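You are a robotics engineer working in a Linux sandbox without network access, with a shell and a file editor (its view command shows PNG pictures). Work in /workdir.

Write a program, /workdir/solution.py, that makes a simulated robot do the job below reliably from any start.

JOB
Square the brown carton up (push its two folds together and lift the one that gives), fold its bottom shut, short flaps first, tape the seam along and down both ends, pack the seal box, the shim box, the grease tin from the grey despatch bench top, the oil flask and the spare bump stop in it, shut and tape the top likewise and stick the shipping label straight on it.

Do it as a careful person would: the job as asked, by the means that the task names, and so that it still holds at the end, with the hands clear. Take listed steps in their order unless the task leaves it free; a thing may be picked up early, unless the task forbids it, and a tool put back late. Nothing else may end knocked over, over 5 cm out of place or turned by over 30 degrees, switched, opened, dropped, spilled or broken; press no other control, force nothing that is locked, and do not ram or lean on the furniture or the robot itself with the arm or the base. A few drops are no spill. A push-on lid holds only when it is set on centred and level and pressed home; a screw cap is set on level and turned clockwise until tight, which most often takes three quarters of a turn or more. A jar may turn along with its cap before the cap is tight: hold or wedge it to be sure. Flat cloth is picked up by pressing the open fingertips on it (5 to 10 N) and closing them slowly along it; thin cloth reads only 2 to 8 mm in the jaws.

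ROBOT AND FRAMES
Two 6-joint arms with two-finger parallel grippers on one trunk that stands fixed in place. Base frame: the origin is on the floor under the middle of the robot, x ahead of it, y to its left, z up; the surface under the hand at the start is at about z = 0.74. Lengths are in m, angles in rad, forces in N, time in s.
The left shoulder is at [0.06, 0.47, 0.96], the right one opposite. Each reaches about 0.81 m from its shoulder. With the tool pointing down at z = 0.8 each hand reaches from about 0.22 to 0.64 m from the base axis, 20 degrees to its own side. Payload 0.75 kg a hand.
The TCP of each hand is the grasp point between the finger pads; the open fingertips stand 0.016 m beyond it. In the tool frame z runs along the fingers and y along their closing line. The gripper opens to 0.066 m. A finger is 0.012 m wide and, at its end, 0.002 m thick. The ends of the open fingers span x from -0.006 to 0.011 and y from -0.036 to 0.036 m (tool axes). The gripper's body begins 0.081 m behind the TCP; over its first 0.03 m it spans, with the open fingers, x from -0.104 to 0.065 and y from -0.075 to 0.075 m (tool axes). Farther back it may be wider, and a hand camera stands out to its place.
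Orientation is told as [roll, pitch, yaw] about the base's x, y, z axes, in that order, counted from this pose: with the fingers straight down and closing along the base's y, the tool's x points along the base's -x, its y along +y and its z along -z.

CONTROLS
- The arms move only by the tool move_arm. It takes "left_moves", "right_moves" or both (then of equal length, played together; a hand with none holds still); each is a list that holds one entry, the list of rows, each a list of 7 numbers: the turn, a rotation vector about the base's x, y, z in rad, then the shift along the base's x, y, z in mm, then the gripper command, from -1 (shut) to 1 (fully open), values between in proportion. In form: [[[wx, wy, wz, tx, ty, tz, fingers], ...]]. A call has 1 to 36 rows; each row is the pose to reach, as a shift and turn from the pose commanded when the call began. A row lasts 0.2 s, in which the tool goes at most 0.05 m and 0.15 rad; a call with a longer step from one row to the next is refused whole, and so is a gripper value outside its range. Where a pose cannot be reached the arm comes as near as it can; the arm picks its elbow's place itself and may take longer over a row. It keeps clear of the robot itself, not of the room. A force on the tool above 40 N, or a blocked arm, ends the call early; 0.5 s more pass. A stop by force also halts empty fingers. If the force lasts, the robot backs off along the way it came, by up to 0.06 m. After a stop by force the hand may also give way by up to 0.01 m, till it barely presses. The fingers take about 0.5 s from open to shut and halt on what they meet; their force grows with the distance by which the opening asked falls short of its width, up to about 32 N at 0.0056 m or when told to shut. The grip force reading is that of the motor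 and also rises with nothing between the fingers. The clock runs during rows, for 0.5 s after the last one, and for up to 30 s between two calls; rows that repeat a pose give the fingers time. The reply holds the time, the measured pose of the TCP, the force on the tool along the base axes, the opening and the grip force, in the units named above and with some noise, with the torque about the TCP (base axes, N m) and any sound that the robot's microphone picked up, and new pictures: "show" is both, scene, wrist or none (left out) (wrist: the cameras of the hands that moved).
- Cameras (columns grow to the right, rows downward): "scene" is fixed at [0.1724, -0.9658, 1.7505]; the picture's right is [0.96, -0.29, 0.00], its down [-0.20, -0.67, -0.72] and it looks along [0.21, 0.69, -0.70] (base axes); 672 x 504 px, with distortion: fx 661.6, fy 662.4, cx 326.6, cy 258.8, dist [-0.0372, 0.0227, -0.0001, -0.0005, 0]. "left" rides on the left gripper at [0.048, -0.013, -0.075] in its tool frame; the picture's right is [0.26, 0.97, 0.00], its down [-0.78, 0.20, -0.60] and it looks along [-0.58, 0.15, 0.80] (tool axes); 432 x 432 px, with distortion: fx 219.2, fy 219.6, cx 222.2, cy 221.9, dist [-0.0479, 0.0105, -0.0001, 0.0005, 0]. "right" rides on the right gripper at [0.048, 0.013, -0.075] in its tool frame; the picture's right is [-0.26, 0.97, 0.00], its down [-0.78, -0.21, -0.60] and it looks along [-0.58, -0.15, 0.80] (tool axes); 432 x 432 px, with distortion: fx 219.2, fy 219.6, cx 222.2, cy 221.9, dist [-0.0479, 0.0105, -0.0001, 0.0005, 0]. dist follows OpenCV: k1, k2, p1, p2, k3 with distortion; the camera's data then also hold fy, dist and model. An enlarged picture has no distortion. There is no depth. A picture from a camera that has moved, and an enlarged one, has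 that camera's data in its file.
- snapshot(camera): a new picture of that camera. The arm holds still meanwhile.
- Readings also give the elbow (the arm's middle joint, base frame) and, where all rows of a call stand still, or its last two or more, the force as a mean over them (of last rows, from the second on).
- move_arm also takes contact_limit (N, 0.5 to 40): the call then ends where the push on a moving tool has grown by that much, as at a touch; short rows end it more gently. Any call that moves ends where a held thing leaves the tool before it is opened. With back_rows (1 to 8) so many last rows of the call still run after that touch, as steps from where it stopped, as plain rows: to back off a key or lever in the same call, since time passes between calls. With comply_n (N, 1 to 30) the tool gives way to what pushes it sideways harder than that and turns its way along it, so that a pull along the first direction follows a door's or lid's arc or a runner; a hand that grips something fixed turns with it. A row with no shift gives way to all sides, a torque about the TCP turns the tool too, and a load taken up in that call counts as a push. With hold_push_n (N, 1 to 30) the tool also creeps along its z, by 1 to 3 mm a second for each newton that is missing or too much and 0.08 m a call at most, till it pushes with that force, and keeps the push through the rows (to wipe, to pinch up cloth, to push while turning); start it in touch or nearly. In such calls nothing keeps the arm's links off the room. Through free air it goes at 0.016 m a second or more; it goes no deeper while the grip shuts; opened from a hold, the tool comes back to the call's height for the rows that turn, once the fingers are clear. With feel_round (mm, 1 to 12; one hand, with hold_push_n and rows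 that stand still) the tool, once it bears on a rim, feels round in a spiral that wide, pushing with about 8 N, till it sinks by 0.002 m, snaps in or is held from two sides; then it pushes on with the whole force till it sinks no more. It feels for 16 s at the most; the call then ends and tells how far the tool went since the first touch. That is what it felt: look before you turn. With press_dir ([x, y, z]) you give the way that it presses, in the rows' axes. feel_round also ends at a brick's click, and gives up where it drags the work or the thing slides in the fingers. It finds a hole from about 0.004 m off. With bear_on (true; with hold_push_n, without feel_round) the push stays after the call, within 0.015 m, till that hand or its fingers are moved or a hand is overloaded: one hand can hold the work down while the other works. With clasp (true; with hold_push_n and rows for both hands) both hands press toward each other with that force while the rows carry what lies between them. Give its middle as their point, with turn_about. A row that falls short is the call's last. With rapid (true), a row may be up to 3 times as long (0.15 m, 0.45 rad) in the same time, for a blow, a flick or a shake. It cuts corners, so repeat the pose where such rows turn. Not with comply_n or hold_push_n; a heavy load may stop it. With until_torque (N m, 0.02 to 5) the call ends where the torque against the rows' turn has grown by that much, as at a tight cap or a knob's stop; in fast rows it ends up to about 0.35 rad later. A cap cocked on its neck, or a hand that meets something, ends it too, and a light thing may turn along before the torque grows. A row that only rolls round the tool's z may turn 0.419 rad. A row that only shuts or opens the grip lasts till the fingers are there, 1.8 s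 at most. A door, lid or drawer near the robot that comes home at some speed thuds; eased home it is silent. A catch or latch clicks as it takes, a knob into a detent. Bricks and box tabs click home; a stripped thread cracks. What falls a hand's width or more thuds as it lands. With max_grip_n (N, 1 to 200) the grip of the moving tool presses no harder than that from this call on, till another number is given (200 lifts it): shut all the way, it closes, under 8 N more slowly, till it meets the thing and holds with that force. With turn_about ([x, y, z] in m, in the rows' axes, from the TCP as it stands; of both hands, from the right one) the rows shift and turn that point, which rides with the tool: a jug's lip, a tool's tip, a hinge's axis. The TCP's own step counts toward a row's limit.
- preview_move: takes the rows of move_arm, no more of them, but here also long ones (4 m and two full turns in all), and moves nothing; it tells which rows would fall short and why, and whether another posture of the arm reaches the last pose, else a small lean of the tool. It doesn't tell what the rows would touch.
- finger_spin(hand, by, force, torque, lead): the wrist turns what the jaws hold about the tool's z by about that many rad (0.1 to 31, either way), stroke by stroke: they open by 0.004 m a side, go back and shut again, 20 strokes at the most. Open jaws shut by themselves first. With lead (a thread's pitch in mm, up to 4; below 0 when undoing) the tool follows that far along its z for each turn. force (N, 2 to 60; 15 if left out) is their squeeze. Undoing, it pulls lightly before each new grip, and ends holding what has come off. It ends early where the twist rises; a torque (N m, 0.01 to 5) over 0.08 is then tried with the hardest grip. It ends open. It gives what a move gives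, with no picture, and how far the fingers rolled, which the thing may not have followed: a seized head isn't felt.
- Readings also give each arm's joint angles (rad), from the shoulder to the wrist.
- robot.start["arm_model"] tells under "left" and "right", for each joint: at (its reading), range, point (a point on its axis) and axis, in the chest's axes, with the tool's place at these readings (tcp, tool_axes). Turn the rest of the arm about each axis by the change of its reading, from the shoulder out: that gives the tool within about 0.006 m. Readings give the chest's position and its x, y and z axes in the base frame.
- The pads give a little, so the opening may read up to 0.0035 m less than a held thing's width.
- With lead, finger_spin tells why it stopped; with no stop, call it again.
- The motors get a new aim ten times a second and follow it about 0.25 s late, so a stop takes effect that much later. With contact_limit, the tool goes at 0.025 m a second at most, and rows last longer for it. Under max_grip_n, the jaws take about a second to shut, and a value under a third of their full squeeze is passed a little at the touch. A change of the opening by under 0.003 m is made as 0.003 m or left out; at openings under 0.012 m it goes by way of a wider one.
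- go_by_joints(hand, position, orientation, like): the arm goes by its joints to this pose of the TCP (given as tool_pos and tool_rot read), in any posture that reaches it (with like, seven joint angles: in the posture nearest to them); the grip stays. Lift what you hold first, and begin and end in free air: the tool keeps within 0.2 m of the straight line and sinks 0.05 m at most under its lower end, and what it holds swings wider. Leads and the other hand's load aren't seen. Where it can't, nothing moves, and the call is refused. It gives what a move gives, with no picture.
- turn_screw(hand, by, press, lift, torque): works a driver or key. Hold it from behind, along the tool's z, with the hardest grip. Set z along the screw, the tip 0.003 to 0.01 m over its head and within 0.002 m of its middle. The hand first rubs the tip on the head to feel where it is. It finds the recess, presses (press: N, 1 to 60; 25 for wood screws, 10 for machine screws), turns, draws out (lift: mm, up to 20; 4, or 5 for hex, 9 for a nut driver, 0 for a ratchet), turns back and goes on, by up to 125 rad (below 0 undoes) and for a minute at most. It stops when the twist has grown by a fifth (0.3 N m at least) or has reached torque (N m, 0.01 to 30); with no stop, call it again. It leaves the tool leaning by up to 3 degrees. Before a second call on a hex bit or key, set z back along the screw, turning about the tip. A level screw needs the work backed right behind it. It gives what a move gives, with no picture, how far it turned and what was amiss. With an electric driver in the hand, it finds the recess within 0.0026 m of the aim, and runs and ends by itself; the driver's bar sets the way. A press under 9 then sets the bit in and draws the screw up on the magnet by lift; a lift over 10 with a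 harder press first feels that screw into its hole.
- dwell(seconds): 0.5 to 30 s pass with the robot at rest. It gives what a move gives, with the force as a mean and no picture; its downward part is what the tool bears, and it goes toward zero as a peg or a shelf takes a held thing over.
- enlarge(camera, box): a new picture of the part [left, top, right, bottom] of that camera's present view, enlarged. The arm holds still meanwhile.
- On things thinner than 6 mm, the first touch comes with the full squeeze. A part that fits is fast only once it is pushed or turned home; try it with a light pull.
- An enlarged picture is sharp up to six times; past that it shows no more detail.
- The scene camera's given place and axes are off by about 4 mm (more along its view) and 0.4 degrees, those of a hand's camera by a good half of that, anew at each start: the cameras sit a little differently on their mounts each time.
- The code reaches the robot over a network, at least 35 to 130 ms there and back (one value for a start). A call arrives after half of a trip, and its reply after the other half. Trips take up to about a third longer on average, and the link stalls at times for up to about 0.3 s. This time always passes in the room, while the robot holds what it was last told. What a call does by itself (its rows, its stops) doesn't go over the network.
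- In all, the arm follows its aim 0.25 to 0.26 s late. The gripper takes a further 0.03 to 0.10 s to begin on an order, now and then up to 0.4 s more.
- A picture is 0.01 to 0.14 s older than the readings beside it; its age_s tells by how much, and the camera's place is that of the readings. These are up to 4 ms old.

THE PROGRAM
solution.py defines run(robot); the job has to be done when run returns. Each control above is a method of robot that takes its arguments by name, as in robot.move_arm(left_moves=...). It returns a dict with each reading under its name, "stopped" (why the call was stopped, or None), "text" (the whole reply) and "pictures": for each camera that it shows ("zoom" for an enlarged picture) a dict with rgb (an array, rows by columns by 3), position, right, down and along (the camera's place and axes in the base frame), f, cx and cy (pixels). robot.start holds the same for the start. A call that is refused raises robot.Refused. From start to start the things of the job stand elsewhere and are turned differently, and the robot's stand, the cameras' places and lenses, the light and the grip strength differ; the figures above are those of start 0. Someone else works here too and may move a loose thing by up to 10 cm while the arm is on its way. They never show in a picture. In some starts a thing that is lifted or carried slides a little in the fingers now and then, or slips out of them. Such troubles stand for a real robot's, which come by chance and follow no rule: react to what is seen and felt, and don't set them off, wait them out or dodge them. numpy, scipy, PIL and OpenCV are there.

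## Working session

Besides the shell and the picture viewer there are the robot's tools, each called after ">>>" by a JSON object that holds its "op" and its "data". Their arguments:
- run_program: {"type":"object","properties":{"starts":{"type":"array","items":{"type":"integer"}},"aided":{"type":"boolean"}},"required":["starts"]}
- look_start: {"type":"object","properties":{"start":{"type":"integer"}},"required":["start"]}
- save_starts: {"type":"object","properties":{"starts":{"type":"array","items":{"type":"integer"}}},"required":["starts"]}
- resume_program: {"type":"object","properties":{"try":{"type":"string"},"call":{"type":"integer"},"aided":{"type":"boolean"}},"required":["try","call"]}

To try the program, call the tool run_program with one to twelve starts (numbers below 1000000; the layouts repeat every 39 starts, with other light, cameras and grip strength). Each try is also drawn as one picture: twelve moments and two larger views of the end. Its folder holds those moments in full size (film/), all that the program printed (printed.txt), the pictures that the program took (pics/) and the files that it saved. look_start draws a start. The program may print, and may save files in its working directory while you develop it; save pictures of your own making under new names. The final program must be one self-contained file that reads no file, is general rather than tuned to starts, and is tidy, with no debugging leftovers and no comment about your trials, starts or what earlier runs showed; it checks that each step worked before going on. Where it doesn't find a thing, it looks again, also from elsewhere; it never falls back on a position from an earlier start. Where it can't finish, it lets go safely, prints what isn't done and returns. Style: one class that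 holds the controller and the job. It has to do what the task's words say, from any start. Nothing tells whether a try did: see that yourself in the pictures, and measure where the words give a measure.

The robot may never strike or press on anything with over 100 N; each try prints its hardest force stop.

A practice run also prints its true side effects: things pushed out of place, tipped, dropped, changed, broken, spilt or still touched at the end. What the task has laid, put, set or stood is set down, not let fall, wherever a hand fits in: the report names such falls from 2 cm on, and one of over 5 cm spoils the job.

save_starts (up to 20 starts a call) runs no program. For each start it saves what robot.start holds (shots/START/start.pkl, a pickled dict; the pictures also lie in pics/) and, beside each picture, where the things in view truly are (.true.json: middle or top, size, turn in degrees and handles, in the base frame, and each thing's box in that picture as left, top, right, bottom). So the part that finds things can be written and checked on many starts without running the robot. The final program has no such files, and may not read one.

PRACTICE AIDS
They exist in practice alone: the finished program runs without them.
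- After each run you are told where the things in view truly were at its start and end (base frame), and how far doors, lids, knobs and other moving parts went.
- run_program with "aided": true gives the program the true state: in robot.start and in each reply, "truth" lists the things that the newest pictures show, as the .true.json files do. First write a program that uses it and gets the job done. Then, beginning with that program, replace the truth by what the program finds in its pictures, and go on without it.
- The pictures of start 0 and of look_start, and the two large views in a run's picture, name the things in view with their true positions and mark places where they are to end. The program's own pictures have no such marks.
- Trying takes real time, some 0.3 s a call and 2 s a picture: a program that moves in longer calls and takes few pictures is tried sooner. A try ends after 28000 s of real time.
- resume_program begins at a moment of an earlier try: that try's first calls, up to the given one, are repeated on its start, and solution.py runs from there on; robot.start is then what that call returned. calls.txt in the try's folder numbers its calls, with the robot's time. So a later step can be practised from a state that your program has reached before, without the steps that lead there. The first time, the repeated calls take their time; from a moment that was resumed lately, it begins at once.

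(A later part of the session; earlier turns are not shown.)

```bash
cd /workdir && cat src/a_geom.py
```

```text
from contextlib import suppress
from functools import partial
from itertools import islice, product

import cv2
import numpy as np
from scipy.ndimage import map_coordinates
from scipy.spatial.transform import Rotation

X, Y, Z = np.eye(3)
DEG = np.pi / 180
CUBE = np.array(list(np.ndindex(2, 2, 2))) * 2.0 - 1
TABLE = 0.74
SIDE = {"left": 1, "right": -1}
CAMERAS = ("left", "right", "scene")
OTHER = {"left": "right", "right": "left"}
RAMP = 0.006 * np.arange(15)
JOINT_LOW = np.array([-3.05, -1.815, 0.035, -3.05, 0.2, -3.05])
JOINT_HIGH = np.array([3.05, 1.22, 3.106, 3.05, 2.199, 3.05])
STIFFNESS = np.array([50, 250, 260, 75, 250, 8.6])
TOOL_DOWN = np.diag([-1.0, 1.0, -1.0])
FINGERTIP = np.array([0.0025, 0.0, 0.016])
FINGER_EDGES = np.array([[0.0104, 0.0412, 0.004], [0.0086, 0.0332, 0.016], [-0.0017, 0.0332, 0.016], [-0.0038, 0.0332, 0.004]])
FINGER_HULL = np.array([[x, y, z] for z, xs, ys in ((0.018, (-0.004, 0.011), (-0.002, 0.005)), (-0.042, (-0.027, 0.027), (-0.002, 0.03)),
                                                    (-0.068, (-0.027, 0.027), (0, 0.03))) for x in xs for y in ys])
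FINGER_BALLS = [(0.001, 0.011, 0.005), (0.004, -0.004, 0.01), (0.007, -0.024, 0.016), (0.011, -0.048, 0.022)]

# Carton: inner length and width, card thickness, and for the long and the short sides the
# crease's distance from the walls' middle and the flap's length.
LENGTH, WIDTH, CARD = 0.24, 0.17, 0.0035
CREASE, FLAP, SLOT = (0.051, 0.047), (0.085, 0.086), 0.004
ON_FLAPS, ON_END = CREASE[0] + FLAP[0], CREASE[0] + CARD
OPEN, SHUT = np.zeros(4), np.full(4, np.pi / 2)
LABEL_Y = 0.038

# Spots inside the carton that the hands clasp it in line with, to stand it up and to turn it over.
STANDING_SPOT, TURNING_SPOT = np.array([0, 0.028, 0.02]), np.array([0, 0, -0.02])

# Each item's place in the carton, clear of the short flaps' sweep, and the hand's lean (degrees) that lets it in.
SLOTS = {"seal box": ((-0.005, -0.04, 0), 16), "shim box": ((0.08, -0.04, 0), 36), "grease tin": ((-0.005, -0.04, 0.03), 24),
         "oil flask": ((0, 0.04, 0), 10), "spare bump stop": ((0, 0.04, 0.028), 20)}

# The tape gun in its own frame (x along the handle, z along the roll's axle): its roller, and balls that cover it.
ROLLER, GUN_LEAN = np.array([0.1415, -0.05, 0.029]), 53
AT_END, AT_TOP = LENGTH / 2 + CARD + 0.012, ON_END + 0.012
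GUN_BALLS = np.array([[0.036, 0.01, 0.029, 0.056], [*ROLLER, 0.028], [0.1, -0.03, 0.029, 0.03], [-0.14, -0.0165, 0.029, 0.02]])

# Ranges of hue and saturation, and the least brightness against the bench.
COLOURS = {"card": ((24, 42), (0.2, 0.52), 0.15), "tape": ((20, 35.5), (0.53, 0.84), 0.3),
           "orange": ((13, 35), (0.47, 2), 0.3), "red": ((-14, 11), (0.22, 2), 0.4), "green": ((120, 165), (0.17, 2), 0.25),
           "blue": ((208, 236), (0.2, 2), 0.6), "grey": ((-99, 399), (-1, 0.14), 0.66)}

# Patterns of things seen from above. A part is a colour map, a weight, a shape and the holes in that shape;
# a shape is a disc (x, y, radius) or a rectangle (x, y, half length, half width).
BLANK = [("card", 1, (0, 0, 0.205, 0.136)), ("card", -0.7, (0, 0, 0.245, 0.176), (0, 0, 0.205, 0.136))]
BOARD = [("light", 4, (0.006, 0, 0.006, 0.21)), ("light", -3, (-0.006, 0, 0.006, 0.21)), ("grey", 2, (-0.006, 0, 0.006, 0.21)),
         ("light", 1, (0.04, 0, 0.04, 0.21))]


def striped_box(colour, length, width):
    box, stripe = (0, 0, length, width), (0, 0.74 * width, length, 0.26 * width)
    white, around = (0, -0.26 * width, length, 0.74 * width), (0, -0.26 * width - 0.004, length + 0.006, 0.74 * width + 0.002)
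    return [(colour, 1, stripe), (colour, -1, (0, 0.74 * width, length + 0.008, 0.26 * width + 0.008), stripe),
            ("light", 0.7, white), ("light", -0.7, around, box), (colour, -1, around)]


# Things on the bench: half length, half width, height and pattern.
THINGS = {
    "seal box": (0.0375, 0.025, 0.032, striped_box("blue", 0.0375, 0.025)),
    "shim box": (0.0275, 0.02, 0.022, striped_box("red", 0.0275, 0.02)),
    "grease tin": (0.0255, 0.0255, 0.026, [("green", 1.4, (0, 0, 0.0255), (0, 0, 0.019)), ("green", -0.6, (0, 0, 0.011)),
                                           ("green", -0.7, (0, 0, 0.031), (0, 0, 0.0255))]),
    "oil flask": (0.047, 0.022, 0.03, [("blue", 1, (-0.011, 0, 0.036, 0.022), (-0.011, 0, 0.029, 0.015)),
                                       ("blue", -0.5, (-0.011, 0, 0.028, 0.014)), ("dark", 0.3, (0.04, 0, 0.006, 0.009)),
                                       ("blue", -0.5, (-0.011, 0, 0.042, 0.028), (-0.011, 0, 0.036, 0.022))]),
    "spare bump stop": (0.022, 0.022, 0.04, [("orange", 1, (0, 0, 0.019), (0, 0, 0.007)), ("orange", -0.6, (0, 0, 0.03), (0, 0, 0.022)),
                                             ("light", -0.1, (0, 0, 0.006)), ("light", 0.1, (0, 0, 0.018), (0, 0, 0.007)),
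                                             ("dark", 0.3, (0, 0, 0.006)), ("dark", -0.3, (0, 0, 0.018), (0, 0, 0.007))]),
    "label": (0.057, 0.038, 0.075, [("light", 1.3, (0, 0, 0.057, 0.038), (0, 0, 0.05, 0.031)),
                                    ("light", -1.3, (0, 0, 0.064, 0.045), (0, 0, 0.057, 0.038)),
                                    ("dark", 0.4, (0.025, 0, 0.056, 0.058), (0, 0, 0.06, 0.04))]),
    "tape gun": (0.1535, 0.0625, 0.05, [("red", 0.5, (0.036, 0.01, 0.037)), ("red", -0.4, (0.036, 0.01, 0.05), (0.036, 0.01, 0.038)),
                                        ("red", 0.7, (-0.089, -0.0165, 0.064, 0.0105)),
                                        ("red", -0.7, (-0.093, -0.0165, 0.068, 0.018), (-0.089, -0.0165, 0.064, 0.0105))]),
}


class Trouble(Exception):
    """A step of the job cannot be finished."""


# ---------------------------------------------------------------- geometry


def rot(vector):
    return cv2.Rodrigues(np.asarray(vector, float))[0]


def rotvec(matrix):
    return Rotation.from_matrix(matrix[:3, :3]).as_rotvec()


def unit(vector):
    return np.asarray(vector, float) / np.linalg.norm(vector)


def wrap(angle, period=2 * np.pi):
    return (angle + period / 2) % period - period / 2


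def heading(angle):
    return np.array([np.cos(angle), np.sin(angle), 0.0])


def bearing(vector):
    return np.arctan2(vector[1], vector[0])


def pose(position=(0, 0, 0), axes=np.eye(3)):
    result = np.eye(4)
    result[:3, :3], result[:3, 3] = axes, position
    return result


def inverse(frame):
    return pose(-frame[:3, :3].T @ frame[:3, 3], frame[:3, :3].T)


def apply(frame, points):
    return np.asarray(points, float) @ frame[:3, :3].T + frame[:3, 3]


def shifted(frame, step):
    return pose(step) @ frame


def turned(frame, vector, about):
    return pose(about - rot(vector) @ about, rot(vector)) @ frame


def nudged(frame, change):
    """The frame shifted by change[:3] and turned in its place by change[3:]."""
    return pose(frame[:3, 3] + change[:3], rot(change[3:]) @ frame[:3, :3])


def difference(start, end):
    return np.r_[end[:3, 3] - start[:3, 3], rotvec(end[:3, :3] @ start[:3, :3].T)]


def blend(start, end, share):
    return nudged(start, difference(start, end) * share)


def axes(z, x):
    """Axes with z as given and x as near as can be to the given one."""
    z = unit(z)
    x = unit(x - z * np.dot(x, z))
    return np.c_[x, np.cross(z, x), z]


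def tip_pose(point, z, x):
    """Tool pose with the middle between the fingertips at point."""
    return pose(point, axes(z, x)) @ pose(-FINGERTIP)


def slope(towards, angle):
    """Direction that runs along towards and dips by angle."""
    return np.cos(angle) * unit(towards) - np.sin(angle) * Z


# ---------------------------------------------------------------- arms


def shoulder(hand):
    return np.array([0.06, 0.47 * SIDE[hand], 0.96])


def chain(hand, joints):
    """Tool pose, elbow and wrist for the six joint angles."""
    turn = -SIDE[hand] * Z
    upper = rot(turn * joints[0]) @ rot(Y * joints[1])
    fore = upper @ rot(Y * joints[2])
    tool = fore @ rot(turn * joints[3]) @ rot(Y * joints[4]) @ rot(turn * joints[5])
    elbow = shoulder(hand) + upper @ [0.06, 0, 0.3]
    wrist = elbow + 0.3 * fore[:, 2]
    return pose(wrist + 0.2 * tool[:, 2], tool), elbow, wrist


def forward(hand, joints):
    return chain(hand, joints)[0]


def lag(hand, joints, way):
    """How far the soft joints trail their command, by weight and by friction, when turning that way."""

    def height(angles):
        tool, elbow, wrist = chain(hand, angles)
        return 0.3 * elbow[2] + 0.3 * wrist[2] + 0.4 * tool[2, 3]

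    weight = np.array([height(joints + step) - height(joints) for step in 1e-4 * np.eye(6)]) / 1e-4
    friction = np.abs(weight) * [0, 0.029, 0.022, 0.02, 0, 0] + [0.0022, 0.0028, 0.003, 0.002, 0.004, 0.002]
    return weight * [0, 0.052, 0.037, 0.1, 0.04, 0] + way * friction


def joints_for(hand, frame, near=np.zeros(6)):
    """Joint angles for a tool pose that follow on from near, and their margin (below 0: out of reach).

    The wrist is always bent the same way, so that it never has to pass through straight.
    """
    sign = -SIDE[hand]
    wrist = frame[:3, 3] - 0.2 * frame[:3, 2] - shoulder(hand)
    upper, crook, reach = np.hypot(0.06, 0.3), np.arctan2(0.06, 0.3), np.linalg.norm(wrist)
    bend = np.arccos(np.clip((reach**2 - upper**2 - 0.09) / (0.6 * upper), -1, 1))
    lean = np.arctan2(np.hypot(*wrist[:2]), wrist[2]) - np.arctan2(0.3 * np.sin(bend), upper + 0.3 * np.cos(bend))
    rest = (rot(Z * bearing(wrist)) @ rot(Y * (lean + bend))).T @ frame[:3, :3]
    joints = np.array([sign * bearing(wrist), lean - crook, bend + crook, sign * bearing(rest[:, 2]),
                       np.arccos(np.clip(rest[2, 2], -1, 1)), sign * bearing(rest[2] * [-1, 1, 0])])
    joints[[3, 5]] = near[[3, 5]] + wrap(joints[[3, 5]] - near[[3, 5]])
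    return joints, min((joints - JOINT_LOW).min(), (JOINT_HIGH - joints).min(), 10 * (0.603 - reach))


def pressed(hand, frame, force, point=FINGERTIP):
    """The pose to aim at so that the soft arm, held up at frame, pushes with this force at a point of the tool."""
    joints = joints_for(hand, frame)[0]
    levers = [apply(forward(hand, joints + step), point) - apply(frame, point) for step in 1e-4 * np.eye(6)]
    return forward(hand, joints + np.array(levers) @ force / 1e-4 / STIFFNESS)


def leaned(hand, frame):
    """The pose, leaned about its TCP as far as the arm's length asks, or to keep the wrist bent."""
    for _ in range(45):
        joints, home = joints_for(hand, frame)[0], shoulder(hand) - frame[:3, 3]
        if np.linalg.norm(apply(frame, -0.2 * Z) - shoulder(hand)) > 0.585 or joints[1] > 1.17:
            axis = np.cross(home, frame[:3, 2])
        elif joints[4] < 0.3:
            axis = np.cross(home, Z)
        else:
            break
        frame = nudged(frame, np.r_[0, 0, 0, 2 * DEG * unit(axis)])
    return frame


def room(hand, frames):
    """The arm's least margin on a way through these poses."""
    joints, least = joints_for(hand, frames[0])
    for start, end in zip(frames, frames[1:]):
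        for share in (0.25, 0.5, 0.75, 1):
            joints, margin = joints_for(hand, blend(start, end, share), joints)
            least = min(least, margin)
    return least


def easiest(hand, way, choices):
    """The first of the choices for which the arm has room on way(choice), else the one with the most room."""
    return max(choices, key=lambda choice: min(room(hand, way(choice)), 0.25))


def arm_balls(hand, joints, opening=0.066, load=()):
    """Middles and radii of balls that cover the fingers, what they hold, the hand and the forearm."""
    tool, elbow, wrist = chain(hand, joints)
    balls = [*load, [0.052, 0, -0.08, 0.022], [-0.095, 0, -0.113, 0.028], [-0.055, 0, -0.113, 0.028],
             [-0.012, 0, -0.115, 0.034], [0, 0, -0.17, 0.034], [0, 0, -0.21, 0.042]]
    for y in (-1, 1):
        balls += [[0.0025, y * (opening / 2 + out), z, radius] for out, z, radius in FINGER_BALLS]
        balls += [[0, y * 0.062, -0.082, 0.02], [0, y * 0.025, -0.082, 0.02]]
    balls = np.array(balls)
    return np.r_[apply(tool, balls[:, :3]), np.linspace(wrist, elbow, 7)[1:]], np.r_[balls[:, 3], [0.045] * 6]


def block_gap(block, points):
    """Distances of points from a block (its frame and half sizes), below 0 inside it."""
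    beyond = np.abs(apply(inverse(block[0]), points)) - block[1]
    return np.linalg.norm(np.maximum(beyond, 0), axis=-1) + np.minimum(beyond.max(axis=-1), 0)


def board(foot, half_width):
    """The block behind the face of the leaflet's board, which leans back from its foot."""
    return foot @ pose(axes=rot(Y * 36 * DEG)) @ pose([0.15, 0, 0.165]), [0.15, half_width, 0.165]


# ---------------------------------------------------------------- carton


def carton_panels(frame, corner=np.pi / 2, flaps=np.zeros(8)):
    """Middles, axes and half sizes of the four walls, the four upper and the four lower flaps.

    The frame lies in the middle of the walls, x along the long ones and z along the creases between
    them. Each group runs -y, +x, +y, -x. Corner is the angle between the walls, 0 when flat.
    """
    across = np.array([np.cos(corner), np.sin(corner), 0.0])
    middles, turns, halves = np.zeros((12, 3)), np.zeros((12, 3, 3)), np.zeros((12, 3))
    for i in range(4):
        sign, short = (1 if i < 2 else -1), i % 2
        along, size = (sign * across, WIDTH) if short else (sign * X, LENGTH)
        foot = sign * X * LENGTH / 2 if short else -sign * across * WIDTH / 2
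        out = np.array([along[1], -along[0], 0.0])
        middles[i], turns[i], halves[i] = foot + out * CARD / 2, [along, Z, out], [size / 2, CREASE[short], CARD / 2]
        for k, up in ((4 + i, Z), (8 + i, -Z)):
            cos, sin = np.cos(flaps[k - 4]), np.sin(flaps[k - 4])
            run, face = cos * up - sin * out, cos * out + sin * up
            middles[k] = foot + up * CREASE[short] + run * FLAP[short] / 2 + face * CARD / 2
            turns[k], halves[k] = [along, run, face], [size / 2 - SLOT, FLAP[short] / 2, CARD / 2]
    return apply(frame, middles), turns @ frame[:3, :3].T, halves


def lying(fold, corner):
    """The carton's frame when it lies on a long wall whose left fold is at this frame on the bench."""
    return fold @ pose([(LENGTH + WIDTH * np.cos(corner)) / 2, 0, CARD + WIDTH / 2 * np.sin(corner)], np.c_[X, Z, -Y])


def standing(x, y, turn, height):
    return pose([x, y, TABLE + height], rot(Z * turn))


def at_height(place, height):
    return shifted(place, (TABLE + height - place[2, 3]) * Z)


def corners(boxes):
    middles, turns, halves = boxes
    return middles[:, None] + (CUBE * halves[:, None]) @ turns


def grounded(frame, corner, flaps):
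    """The carton's frame, raised or lowered until the carton rests on the bench."""
    return shifted(frame, (TABLE - corners(carton_panels(frame, corner, flaps))[..., 2].min()) * Z)


def carton_block(frame, corner, flaps):
    points = corners(carton_panels(np.eye(4), corner, flaps)).reshape(-1, 3)
    return frame @ pose((points.max(axis=0) + points.min(axis=0)) / 2), np.ptp(points, axis=0) / 2


def carton_points(frame, corner=np.pi / 2, flaps=np.zeros(8)):
    """Points spread over all the carton's panels."""
    middles, turns, halves = carton_panels(frame, corner, flaps)
    spots = np.array([[x, y, 0] for x in np.linspace(-1, 1, 7) for y in (-1, 0, 1)])
    return (middles[:, None] + (spots * halves[:, None]) @ turns).reshape(-1, 3)


def thing_block(name, place):
    """The block that a thing takes up, mirrored into the bench; the label's block is that of its feeder."""
    length, width, height, _ = THINGS[name]
    if name == "label":
        return place @ pose(0.0135 * X), np.array([0.072, 0.062, height])
    return place, np.array([length, width, height])


def tape_boxes(gun):
    """Middles, axes and half sizes of boxes that make up the gun's roll and the tape that runs to its roller."""
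    frames = [gun @ pose([0.036, 0.01, 0.029], rot(Z * angle)) for angle in np.arange(6) * np.pi / 6]
    frames = np.array(frames + [gun @ pose([0.106, -0.011, 0.029], rot(-Z * 62 * DEG)), gun @ pose(ROLLER)])
    halves = [[0.0516, 0.0138, 0.024]] * 6 + [[0.052, 0.001, 0.024], [0.011, 0.011, 0.024]]
    return frames[:, :3, 3], frames[:, :3, :3].transpose(0, 2, 1), np.array(halves)


def thing_balls(name):
    """Balls that cover a thing, in its own frame."""
    length, width, height, _ = THINGS[name]
    return GUN_BALLS if name == "tape gun" else [[x * (length - width), 0, height / 2, 1.3 * width] for x in (-1, 1)]


def beyond(aim, reached, wanted):
    """An aim on the bench, corrected by a limited part of what was missed."""
    return slid(aim, np.clip(0.8 * difference(reached, wanted)[[0, 1, 5]], [-0.02, -0.02, -0.12], [0.02, 0.02, 0.12]))


def slid(frame, change):
    """The frame shifted over the bench by change[:2] and turned about the upright by change[2]."""
    return nudged(frame, np.r_[change[:2], 0, 0, 0, change[2]])
```

```bash
cd /workdir && cat src/c_motion.py && cat src/e_bench.py
```

```text
class Packer:
    """Moves the two arms, looks through the cameras and does the job."""

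    def __init__(self, robot):
        self.robot = robot
        self.state = dict(robot.start)
        self.errors = {camera: np.zeros(18) for camera in CAMERAS}
        self.way = {hand: np.zeros(6) for hand in SIDE}
        self.grip = {hand: 1.0 for hand in SIDE}
        self.goal = {hand: self.tool(hand) for hand in SIDE}
        self.aim, self.command, self.places, self.held = {}, {}, {}, {}
        self.upset = self.barred = self.jammed = False
        self.blocks = {"bench": (pose([0.7, 0, 0.37]), [0.48, 2, 0.37]), "stand": (pose([-0.2, 0, 0.415]), [0.383, 0.61, 0.415]),
                       "board": board(pose([0.53, -0.15, TABLE]), 0.45), "unseen": (pose([0.45, -0.2, TABLE]), [0.3, 0.7, 0.085])}
        self.blocks.update({hand + " shoulder": (pose(shoulder(hand) - 0.04 * Z), [0.055, 0.055, 0.09]) for hand in SIDE})
        self.rest_free(SIDE)
        self.mount = {hand: inverse(self.reading(hand)) @ camera_pose(robot.start["pictures"][hand]) for hand in SIDE}
        self.grey = {camera: np.float32([140, 145, 155]) for camera in CAMERAS}

    # ------------------------------------------------------------ readings

    def call(self, name, **arguments):
        try:
            reply = getattr(self.robot, name)(**arguments)
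        except self.robot.Refused as refusal:
            self.rest_free(SIDE)
            raise Trouble(f"a call was refused ({refusal})") from refusal
        self.state.update(reply)
        return reply

    def reading(self, hand):
        turn = Rotation.from_euler("xyz", self.state[hand + "_tool_rot"]).as_matrix()
        return pose(self.state[hand + "_tool_pos"], turn @ TOOL_DOWN)

    def joints(self, hand):
        return joints_for(hand, self.reading(hand))[0]

    def tool(self, hand):
        """Where the tool truly is."""
        return true_pose(hand, self.errors[hand], self.joints(hand))

    def posture(self, hand, frame, near=np.zeros(6)):
        """Joint readings at which the tool is truly at frame, and their margin."""
        errors = self.errors[hand]
        joints, margin = joints_for(hand, inverse(arm_foot(hand, errors)) @ frame, near)
        return joints - errors[:6], margin

    def solve(self, hand, frame, near):
        joints, margin = self.posture(hand, frame, near)
        if margin < -0.1:
            raise Trouble(f"the {hand} arm cannot reach {frame[:3, 3].round(2)}")
        return joints

    # ------------------------------------------------------------ moving

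    def rest_free(self, hands):
        """These hands touch nothing, so their readings tell where their commands lie."""
        for hand in hands:
            self.aim[hand] = self.joints(hand)
            self.command[hand] = forward(hand, self.aim[hand] + lag(hand, self.aim[hand], self.way[hand]))

    def play(self, rows, grip, **options):
        """Sends the arms through rows of joint angles."""
        self.grip.update(grip or {})
        for first in range(0, len(next(iter(rows.values()))), 36):
            moves = {}
            for hand in rows:
                start, steps = self.command[hand], []
                for joints in rows[hand][first:first + 36]:
                    self.way[hand] = np.clip(self.way[hand] + (joints - self.aim[hand]) / 0.002, -1, 1)
                    step = difference(self.command[hand], forward(hand, joints + lag(hand, joints, self.way[hand])))
                    step /= max(1, np.linalg.norm(step[:3]) / 0.049, np.linalg.norm(step[3:]) / 0.148)
                    self.aim[hand], self.command[hand] = joints, nudged(self.command[hand], step)
                    step = difference(start, self.command[hand])
                    steps.append(np.r_[step[3:], 1000 * step[:3], self.grip[hand]].tolist())
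                moves[hand + "_moves"] = [steps]
            reply = self.call("move_arm", **moves, **options)
            if reply["stopped"]:
                for hand in SIDE:
                    self.aim[hand], self.command[hand] = self.joints(hand), self.reading(hand)
                    self.goal[hand] = self.tool(hand)
                raise Trouble(f"a move was stopped ({reply['stopped']})")
            self.rest_free([hand for hand in rows if f"{hand} hand out of reach" in reply["text"]])

    def move(self, speed=0.15, spin=0.6, grip=None, rest=1, free=(), options=None, **paths):
        """Takes each named hand along straight lines through its pose or poses, both in step.

        The hands in free touch nothing at the end.
        """
        paths = {hand: list(np.reshape(path, (-1, 4, 4))) for hand, path in paths.items()}
        legs = max([1] + [len(path) for path in paths.values()])
        for hand in grip or {}:
            paths.setdefault(hand, [self.goal[hand]] * legs)
        times, routes, rows = np.full(legs, 1e-3), {}, {}
        for hand, path in paths.items():
            routes[hand] = [true_pose(hand, self.errors[hand], self.aim[hand])] + path
            steps = np.array([difference(a, b) for a, b in zip(routes[hand], path)])
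            times = np.max([times, np.linalg.norm(steps[:, :3], axis=1) / speed,
                            np.linalg.norm(steps[:, 3:], axis=1) / spin], axis=0)
        clock = np.linspace(0, times.sum(), int(times.sum() / 0.2) + 2)[1:]
        marks = np.r_[np.interp(clock, np.r_[0, np.cumsum(times)], np.arange(legs + 1)), [legs] * rest]
        for hand, route in routes.items():
            joints, rows[hand] = self.aim[hand], []
            for mark in marks:
                leg = min(int(mark), legs - 1)
                joints = self.solve(hand, blend(route[leg], route[leg + 1], mark - leg), joints)
                rows[hand].append(joints)
        self.goal.update({hand: path[-1] for hand, path in paths.items()})
        self.play(rows, grip, **(options or {}))
        self.rest_free(free)

    def swing(self, grip=None, **targets):
        """Takes each named hand through free air by its joints to its pose."""
        ends, count = {}, 1
        self.goal.update(targets)
        for hand, frame in targets.items():
            start, end = self.aim[hand], self.solve(hand, frame, np.zeros(6))
            way = [forward(hand, joints) for joints in np.linspace(start, end, 11)]
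            steps = np.array([difference(a, b) for a, b in zip(way, way[1:])])
            count = max(count, 10 * np.linalg.norm(steps[:, :3], axis=1).max() / 0.045,
                        10 * np.linalg.norm(steps[:, 3:], axis=1).max() / 0.14, np.abs(end - start).max() / 0.2)
            ends[hand] = start, end
        rows = {hand: [*np.linspace(start, end, int(count) + 2)[1:], end] for hand, (start, end) in ends.items()}
        self.play(rows, grip)
        self.rest_free(targets)

    def balls(self, hand, joints):
        """Middles and radii of balls that cover an arm and what it holds."""
        load = []
        if hand in self.held:
            name, frame = self.held[hand]
            load = [[*apply(frame, ball[:3]), ball[3]] for ball in thing_balls(name)]
        middles, radii = arm_balls(hand, joints + self.errors[hand][:6], 0.033 * (self.grip[hand] + 1), load)
        return apply(arm_foot(hand, self.errors[hand]), middles), radii

    def clearance(self, hand, joints, other):
        """The gap between an arm and anything known on the bench or the other arm, at these joint angles of both."""
        middles, radii = self.balls(hand, joints)
        others, sizes = self.balls(OTHER[hand], other)
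        gaps = np.linalg.norm(middles[:, None] - others, axis=2).T - sizes[:, None] - 0.02
        return (np.vstack([gaps] + [block_gap(block, middles) for block in self.blocks.values()]) - radii).min()

    def travel(self, grip=None, margin=0.025, **targets):
        """Takes each named hand straight up, over whatever lies between, and straight down to its pose."""
        starts, ends = {}, {}
        ways = {hand: np.linspace(self.aim[hand], self.solve(hand, targets[hand], np.zeros(6)) if hand in targets else self.aim[hand], 15)
                for hand in SIDE}
        for hand, target in targets.items():
            best = None
            for up, down in sorted(np.ndindex(6, 6), key=sum):
                start = leaned(hand, shifted(self.goal[hand], 0.05 * up * Z)) if up else self.goal[hand]
                end = leaned(hand, shifted(target, 0.05 * down * Z)) if down else target
                if min(room(hand, [start]) if up else 0, room(hand, [end, target])) < -0.05:
                    continue
                way = np.linspace(self.solve(hand, start, self.aim[hand]), self.solve(hand, end, np.zeros(6)), 15)
                gaps = np.array([self.clearance(hand, *both) for both in zip(way, ways[OTHER[hand]])])
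                short = (np.minimum(margin, np.minimum(gaps[0] + RAMP, gaps[-1] + RAMP[::-1])) - gaps).max()
                lack = max(short, 0) + np.maximum(0.01 - gaps[[0, -1]], 0).sum() / 2
                if best is None or lack < best[0] - 0.001:
                    best = lack, short, start, end, way
                if lack == 0:
                    break
            if best is None or best[1] > margin:
                raise Trouble(f"the {hand} hand has no free way to {target[:3, 3].round(2)}")
            starts[hand], ends[hand], ways[hand] = best[2:]
        if any(starts[hand] is not self.goal[hand] for hand in targets):
            self.move(free=targets, speed=0.2, rest=0, **starts)
        self.swing(grip, **ends)
        if any(ends[hand] is not targets[hand] for hand in targets):
            self.move(free=targets, **targets)

    def offset(self, hand):
        """Where the tool is, counted from its goal."""
        return (self.tool(hand) - self.goal[hand])[:3, 3]

    def settle(self, *hands):
        """Brings hands that touch nothing exactly to their goals."""
        for _ in range(2):
            off = [hand for hand in hands if np.linalg.norm(self.offset(hand)) > 0.002]
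            if off:
                self.move(free=off, **{hand: self.goal[hand] for hand in off})

    def back_off(self, hand, distance):
        return leaned(hand, self.goal[hand] @ pose(-distance * Z))

    def raised(self, hand, height):
        return leaned(hand, shifted(self.goal[hand], height * Z))

    def span(self):
        """The distance between the two hands' fingertips."""
        return np.linalg.norm(apply(self.tool("left"), FINGERTIP) - apply(self.tool("right"), FINGERTIP))

    def opening(self, hand):
        return self.state[hand + "_opening"]

    # ------------------------------------------------------------ the bench and the places for the work

    def survey(self):
        """Finds the carton, the bench's edges, the leaflet's board and everything else."""
        views = self.overview()
        self.calibrate(views)
        maps, grid, _ = self.above(views, ["card", "grey", "light"], TABLE, (0.12, -0.6), (0.85, 0.6), 0.004)
        top, step = np.maximum(maps["card"], maps["grey"]), [1, 1, 1, -1, -1, -1]
        self.near_edge = grid[np.convolve(top[:70, 25:200].mean(axis=1), step, "valid").argmax() + 3, 0, 0]
        self.left_edge = grid[0, np.convolve(top[50:120, 190:].mean(axis=0), step, "valid").argmin() + 193, 1]
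        foot = match({name: maps[name][90:, :225] for name in maps}, grid[90:, :225], BOARD, np.arange(-15, 16, 2) * DEG)[1]
        self.blocks["board"] = board(foot, 0.215)
        for name in THINGS:
            if self.find_near(name, views, pose([0.45, -0.6 if name == "tape gun" else 0.1, TABLE]), 0.35) is None:
                self.spot(name, views)
        del self.blocks["unseen"]

    def misfit(self, needs, names):
        """How much room the work lacks: at the arms' limits, and between these blocks and the arms or the carton."""
        middles, radii, margin = needs
        lacks = [0.02 - margin / 7]
        for name in names:
            gaps = block_gap(self.blocks[name], middles) - radii
            lacks += [0.02 - gaps[radii > 0].min(), 0.7 * (0.022 - gaps[radii == 0].min())]
        return np.linalg.norm(np.maximum(lacks, 0))

    def best_place(self, places, work):
        """The first of the places where the work has room and is within reach, else the one that comes nearest to it."""
        best = np.inf, None
        for place in places:
            misfit = self.misfit(work(place), ("label", "tape gun", "board", "stand"))
            if misfit < best[0] - 0.001:
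                best = misfit, place
            if misfit < 0.001:
                break
        return best[1]

    def suits(self, work, place, planned, slack):
        """Whether a place near the planned one is about as good for the work."""
        names = set(self.blocks) - {"bench", "carton"}
        near = np.abs(difference(place, planned) * [1, 1, 0, 0, 0, 0.2]).max() < 0.025 + 2 * slack
        return near and self.misfit(work(place), names) < self.misfit(work(planned), names) + slack

    def places_near(self, x, y, degrees, height, turns):
        """Frames on the bench about a wanted one, nearest first."""
        steps = product((0, 0.02, 0.04, -0.02, -0.04), np.arange(-0.18, 0.07, 0.02), turns)
        steps = sorted(steps, key=lambda step: np.linalg.norm(np.array(step) * [1.3, 1, 0.003]))
        return [standing(x + dx, y + dy, (degrees + turn) * DEG, height) for dx, dy, turn in steps if x + dx > self.near_edge + 0.085]

    def plan(self):
        """Chooses the places for squaring, taping and packing, and notes what part of the bench they take."""
        edge = self.near_edge
        self.fold_place = self.best_place(self.places_near(max(0.36, edge + 0.11), 0.04, -90, 0, (0, 8, -8, 16, -16)), squaring)
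        self.work_place = self.best_place(self.places_near(max(0.35, edge + 0.12), -0.1, -38, ON_END, (0, 8, -8, 16, -16, 24)), taping)
        self.pack_place = self.best_place(self.places_near(max(0.35, edge + 0.13), -0.05, -75, ON_END, (0, 6, -8, -16)), packing)
        points = [carton_points(lying(fold, 0.03), 0.03) for fold in self.drag_way(self.fold_place)]
        points += [carton_points(frame) for frame in standing_up(lying(self.fold_place, np.pi / 2), self.pack_place)]
        points += [carton_points(blend(self.pack_place, self.work_place, share)) for share in (0.3, 0.6)]
        poses = [("left", on_blank("left", [self.fold_place], 0.045)[0])]
        needs = squaring(self.fold_place), taping(self.work_place), packing(self.pack_place), sweep(poses, points)
        middles, radii = (np.concatenate([need[k] for need in needs]) for k in (0, 1))
        low = middles[:, 2] - radii < TABLE + 0.05
        self.taken = middles[low, :2], np.maximum(radii[low], 0.005)

    def spare_room(self, name, place):
        """How far an item at this place is from the part of the bench that the work takes."""
        middles, radii = self.taken
        frame, half = thing_block(name, place)
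        return (block_gap((frame, half), np.c_[middles, np.full(len(radii), frame[2, 3])]) - radii).min()

    # ------------------------------------------------------------ items

    def merit(self, hand, frame, blocks):
        """How well a hand can get to a pose among blocks: its least gap or joint margin, in m, up to 12 mm."""
        joints, margin = self.posture(hand, frame)
        if margin < 0.05:
            return -1
        middles, radii = arm_balls(hand, joints_for(hand, frame)[0])
        gap = min((block_gap(block, middles) - radii).min() for block in blocks)
        over = min(self.posture(hand, way, joints)[1] for way in (frame @ pose(-0.04 * Z), leaned(hand, shifted(frame, 0.06 * Z))))
        return min(gap, (margin - 0.05) / 24, over / 5, 0.012) if over > 0 else -1

    def around(self, name, **instead):
        """The blocks round a thing; the hands' fingertips may come down to the bench and to flat card."""
        blocks = {**self.blocks, **instead}
        return [(shifted(frame, -0.01 * Z), half) if other == "bench" or other == "carton" and min(half) < 0.01 else (frame, half)
                for other, (frame, half) in blocks.items() if other != name]

    def grasps(self, name, hand, place, leans, blocks):
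        """Usable tool poses round an item at this place, the most fitting first."""
        length, width, height, _ = THINGS[name]
        middle = np.array([-0.008 * (name == "oil flask"), 0, height / 2])
        home = bearing(place[:3, 3] - shoulder(hand)) - bearing(place[:, 0])
        turns = home + np.arange(0, 360, 20) * DEG if length == width else np.array([0, np.pi])
        found = []
        for lean, tilt, turn in product(leans, (0, 12, -12) if length != width else [0], turns):
            grasp = pose(middle, rot(Z * turn) @ hand_axes(lean, tilt)) @ pose(-FINGERTIP)
            merit = self.merit(hand, place @ grasp, blocks)
            if merit > -0.002:
                found.append((merit - 2e-4 * (abs(lean - leans[0]) + abs(tilt)) - 1e-3 * abs(wrap(turn - home)), grasp))
        return [grasp for _, grasp in sorted(found, key=lambda entry: -entry[0])]

    def packing_grasps(self, name, place, offsets=(0, 10, -10, 20, -20)):
        """Grasps by which an item can be set level into the carton when that stands ready for packing."""
        blocks = self.around(name, carton=carton_block(self.pack_place, np.pi / 2, np.r_[OPEN, SHUT]))
        return self.grasps(name, "left", place, SLOTS[name][1] + np.array(offsets), blocks)

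    def unmoved(self, name, hand):
        """Whether the hand's camera shows a thing about where it was; if not, it is looked for."""
        place = self.places[name]
        if self.find_near(name, [self.picture(hand)], place, 0.02, 10, 0.38) is None:
            self.spot(name)
            return False
        return np.abs(difference(place, self.places[name]) * [1, 1, 0, 0, 0, 0.07]).max() < 0.009

    def pick(self, name, hand, choose, force):
        """Grips a thing by the grasp that choose gives for its place, with looks on the way down."""
        for _ in range(5):
            grasp = choose(self.places[name])
            self.travel(grip={hand: 1}, **{hand: leaned(hand, self.places[name] @ grasp @ pose(-0.09 * Z))})
            if self.unmoved(name, hand):
                self.move(free=[hand], **{hand: self.places[name] @ grasp @ pose(-0.04 * Z)})
                self.settle(hand)
                if self.unmoved(name, hand):
                    break
        else:
            raise Trouble(f"the {name} is not where it was seen")
        self.move(speed=0.05, **{hand: [self.places[name] @ grasp @ pose(-back * Z) for back in (0.035, 0)]})
        if self.offset(hand)[2] > 0.008:
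            raise Trouble(f"a finger came down on the {name}")
        self.move(grip={hand: -1}, rest=7, options={"max_grip_n": force})
        self.held[hand] = name, inverse(self.tool(hand)) @ self.places[name]
        del self.blocks[name]

    def holds(self, hand):
        """Whether the jaws stand at the width of what they should hold."""
        name = self.held[hand][0]
        return -0.011 < self.opening(hand) - {"tape gun": 0.022, "label": 0}.get(name, 2 * THINGS[name][1]) < 0.005

    def take_item(self, name, hand, choose):
        """Picks an item up, after a look at how it sits between the fingers."""
        self.pick(name, hand, choose, 10)
        meant = self.held[hand][1]
        place = self.find_near(name, [self.picture(hand)], self.places[name], 0.02, 20, 0.42)
        self.blocks.pop(name, None)
        if place is not None:
            self.held[hand] = name, inverse(self.tool(hand)) @ place
        if not self.holds(hand) or np.linalg.norm((self.held[hand][1] - meant)[:3, 3]) > 0.015:
            self.release(hand)
            raise Trouble(f"the {name} was not gripped properly")
        self.move(speed=0.1, free=[hand], **{hand: self.raised(hand, 0.07)})

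    def release(self, hand, gap=0.008):
        """Opens the jaws a little, and notes where the thing now stands."""
        name, frame = self.held.pop(hand)
        place = self.tool(hand) @ frame
        self.places[name] = standing(*place[:2, 3], bearing(place[:, 0]), 0)
        self.blocks[name] = thing_block(name, self.places[name])
        self.move(grip={hand: min(1.0, (self.opening(hand) + gap + 0.002) / 0.033 - 1)}, rest=3)

    def set_down(self, hand, place):
        """Sets what the hand holds down on the bench."""
        name, frame = self.held[hand]
        target = shifted(place @ inverse(frame), 0.001 * Z)
        self.travel(**{hand: leaned(hand, shifted(target, 0.07 * Z))})
        self.move(free=[hand], **{hand: shifted(target, 0.02 * Z)})
        self.move(speed=0.02, **{hand: target})
        if not self.holds(hand):
            raise Trouble(f"the {name} slipped out")
        self.release(hand, 0.016)
        self.move(free=[hand], speed=0.1, **{hand: [self.back_off(hand, 0.04), leaned(hand, shifted(self.back_off(hand, 0.04), 0.05 * Z))]})

    def ready(self, name, place):
        return self.spare_room(name, place) > 0.015 and len(self.packing_grasps(name, place)) > 0

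    def parking(self, name, hand, grasp, final=True):
        """A free place for an item held by this grasp: out of the work's way if final, else just nearer to the left arm."""
        size, blocks = THINGS[name][0], self.around(name)
        spots = level_grid((max(self.near_edge, 0.2) + size + 0.01, -0.2), (0.66, self.left_edge - size - 0.005), 0.02, TABLE).reshape(-1, 3)
        others = [block for other, block in self.blocks.items() if other not in (name, "bench")]
        free = np.min([block_gap(block, spots + 0.01 * Z) for block in others], axis=0) - size
        away = (np.linalg.norm(spots[:, None, :2] - self.taken[0], axis=2) - self.taken[1]).min(axis=1) - size
        far = np.linalg.norm((spots - shoulder("left"))[:, :2], axis=1)
        now = np.linalg.norm((self.places[name][:3, 3] - shoulder("left"))[:2])
        usable = (free > 0.012) & (away > 0.005 if final else far < now - 0.06)
        worth = np.minimum(free, 0.035) + final * np.minimum(away, 0.04) - (0.1 if final else 1) * np.abs(far - 0.35)
        for k in sorted(np.nonzero(usable)[0], key=lambda k: -worth[k])[:60]:
            home = bearing(spots[k] - shoulder(hand)) - bearing(-grasp[:, 0])
            for turn in (0, 0.7, -0.7, 1.5, -1.5, 2.3, -2.3):
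                place = standing(*spots[k, :2], home + turn, 0)
                if self.merit(hand, place @ grasp, blocks) > 0.006 and (not final or self.ready(name, place)):
                    return place
        return None

    def park(self, name):
        """Moves an item out of the work's way, or at least towards the left arm."""
        self.spot(name)
        if self.ready(name, self.places[name]):
            return
        lean = SLOTS[name][1]
        for final, (hand, leans) in product((True, False), (("left", [max(lean, 0), 10, 25, 40, 50, -20]), ("right", [45, 30, 15, 0]))):
            for grasp in self.grasps(name, hand, self.places[name], leans, self.around(name))[:4]:
                place = self.parking(name, hand, grasp, final)
                if place is not None:
                    self.withdraw(OTHER[hand])
                    self.take_item(name, hand, lambda seen: self.checked(name, hand, seen, grasp))
                    return self.set_down(hand, place)
        self.draw_out(name)

    def draw_out(self, name):
        """Draws an item that is hemmed in or too far off a little way over the bench, by a fingertip on its top."""
        place, balls = self.places[name], np.array(thing_balls(name))
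        others = [block for other, block in self.blocks.items() if other not in (name, "bench")]

        def worth(step):
            middles = apply(place, balls[:, :3]) + np.array([0.2, 0.5, 1])[:, None, None] * step
            gaps = np.min([block_gap(block, middles) - balls[:, 3] for block in others], axis=(0, 2))
            inside = min(middles[-1, :, 0].min() - self.near_edge, self.left_edge - middles[-1, :, 1].max()) - 0.035
            return np.minimum(gaps, 0.03).sum() + 10 * min(inside, 0) - 0.2 * np.linalg.norm(middles[-1].mean(axis=0) - shoulder("left"))

        step = max((0.05 * heading(angle) for angle in np.arange(0, 360, 15) * DEG), key=worth)
        top = apply(place, (THINGS[name][2] + 0.001) * Z)
        for hand, dip, aside in product(SIDE, (80, 65, 50), (0, 0.6, -0.6)):
            touch = tip_pose(top, slope(heading(bearing(top - shoulder(hand)) + aside), dip * DEG), -Z)
            if min(self.merit(hand, frame, self.around(name)) for frame in (touch, shifted(touch, step))) > 0:
                self.withdraw(OTHER[hand])
                self.press_along(grip=-1, **{hand: [touch, shifted(touch, step)]})
                self.places[name] = shifted(place, step)
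                self.spot(name)
                return
        raise Trouble(f"there is no way to move the {name} aside")

    def checked(self, name, hand, place, grasp):
        if self.merit(hand, place @ grasp, self.around(name)) < -0.006:
            raise Trouble(f"the {name} cannot be gripped as planned")
        return grasp

    def clear_bench(self):
        """Moves aside the items that are in the work's way or that could not be packed from where they are."""
        for _ in range(4):
            names = [name for name in SLOTS if not self.ready(name, self.places[name])]
            for name in sorted(names, key=lambda name: -self.places[name][1, 3]):
                with suppress(Trouble):
                    self.attempt(self.park, name, tries=1)
        for name in SLOTS:
            if self.spare_room(name, self.places[name]) < 0:
                raise Trouble(f"the {name} is still in the way")
```

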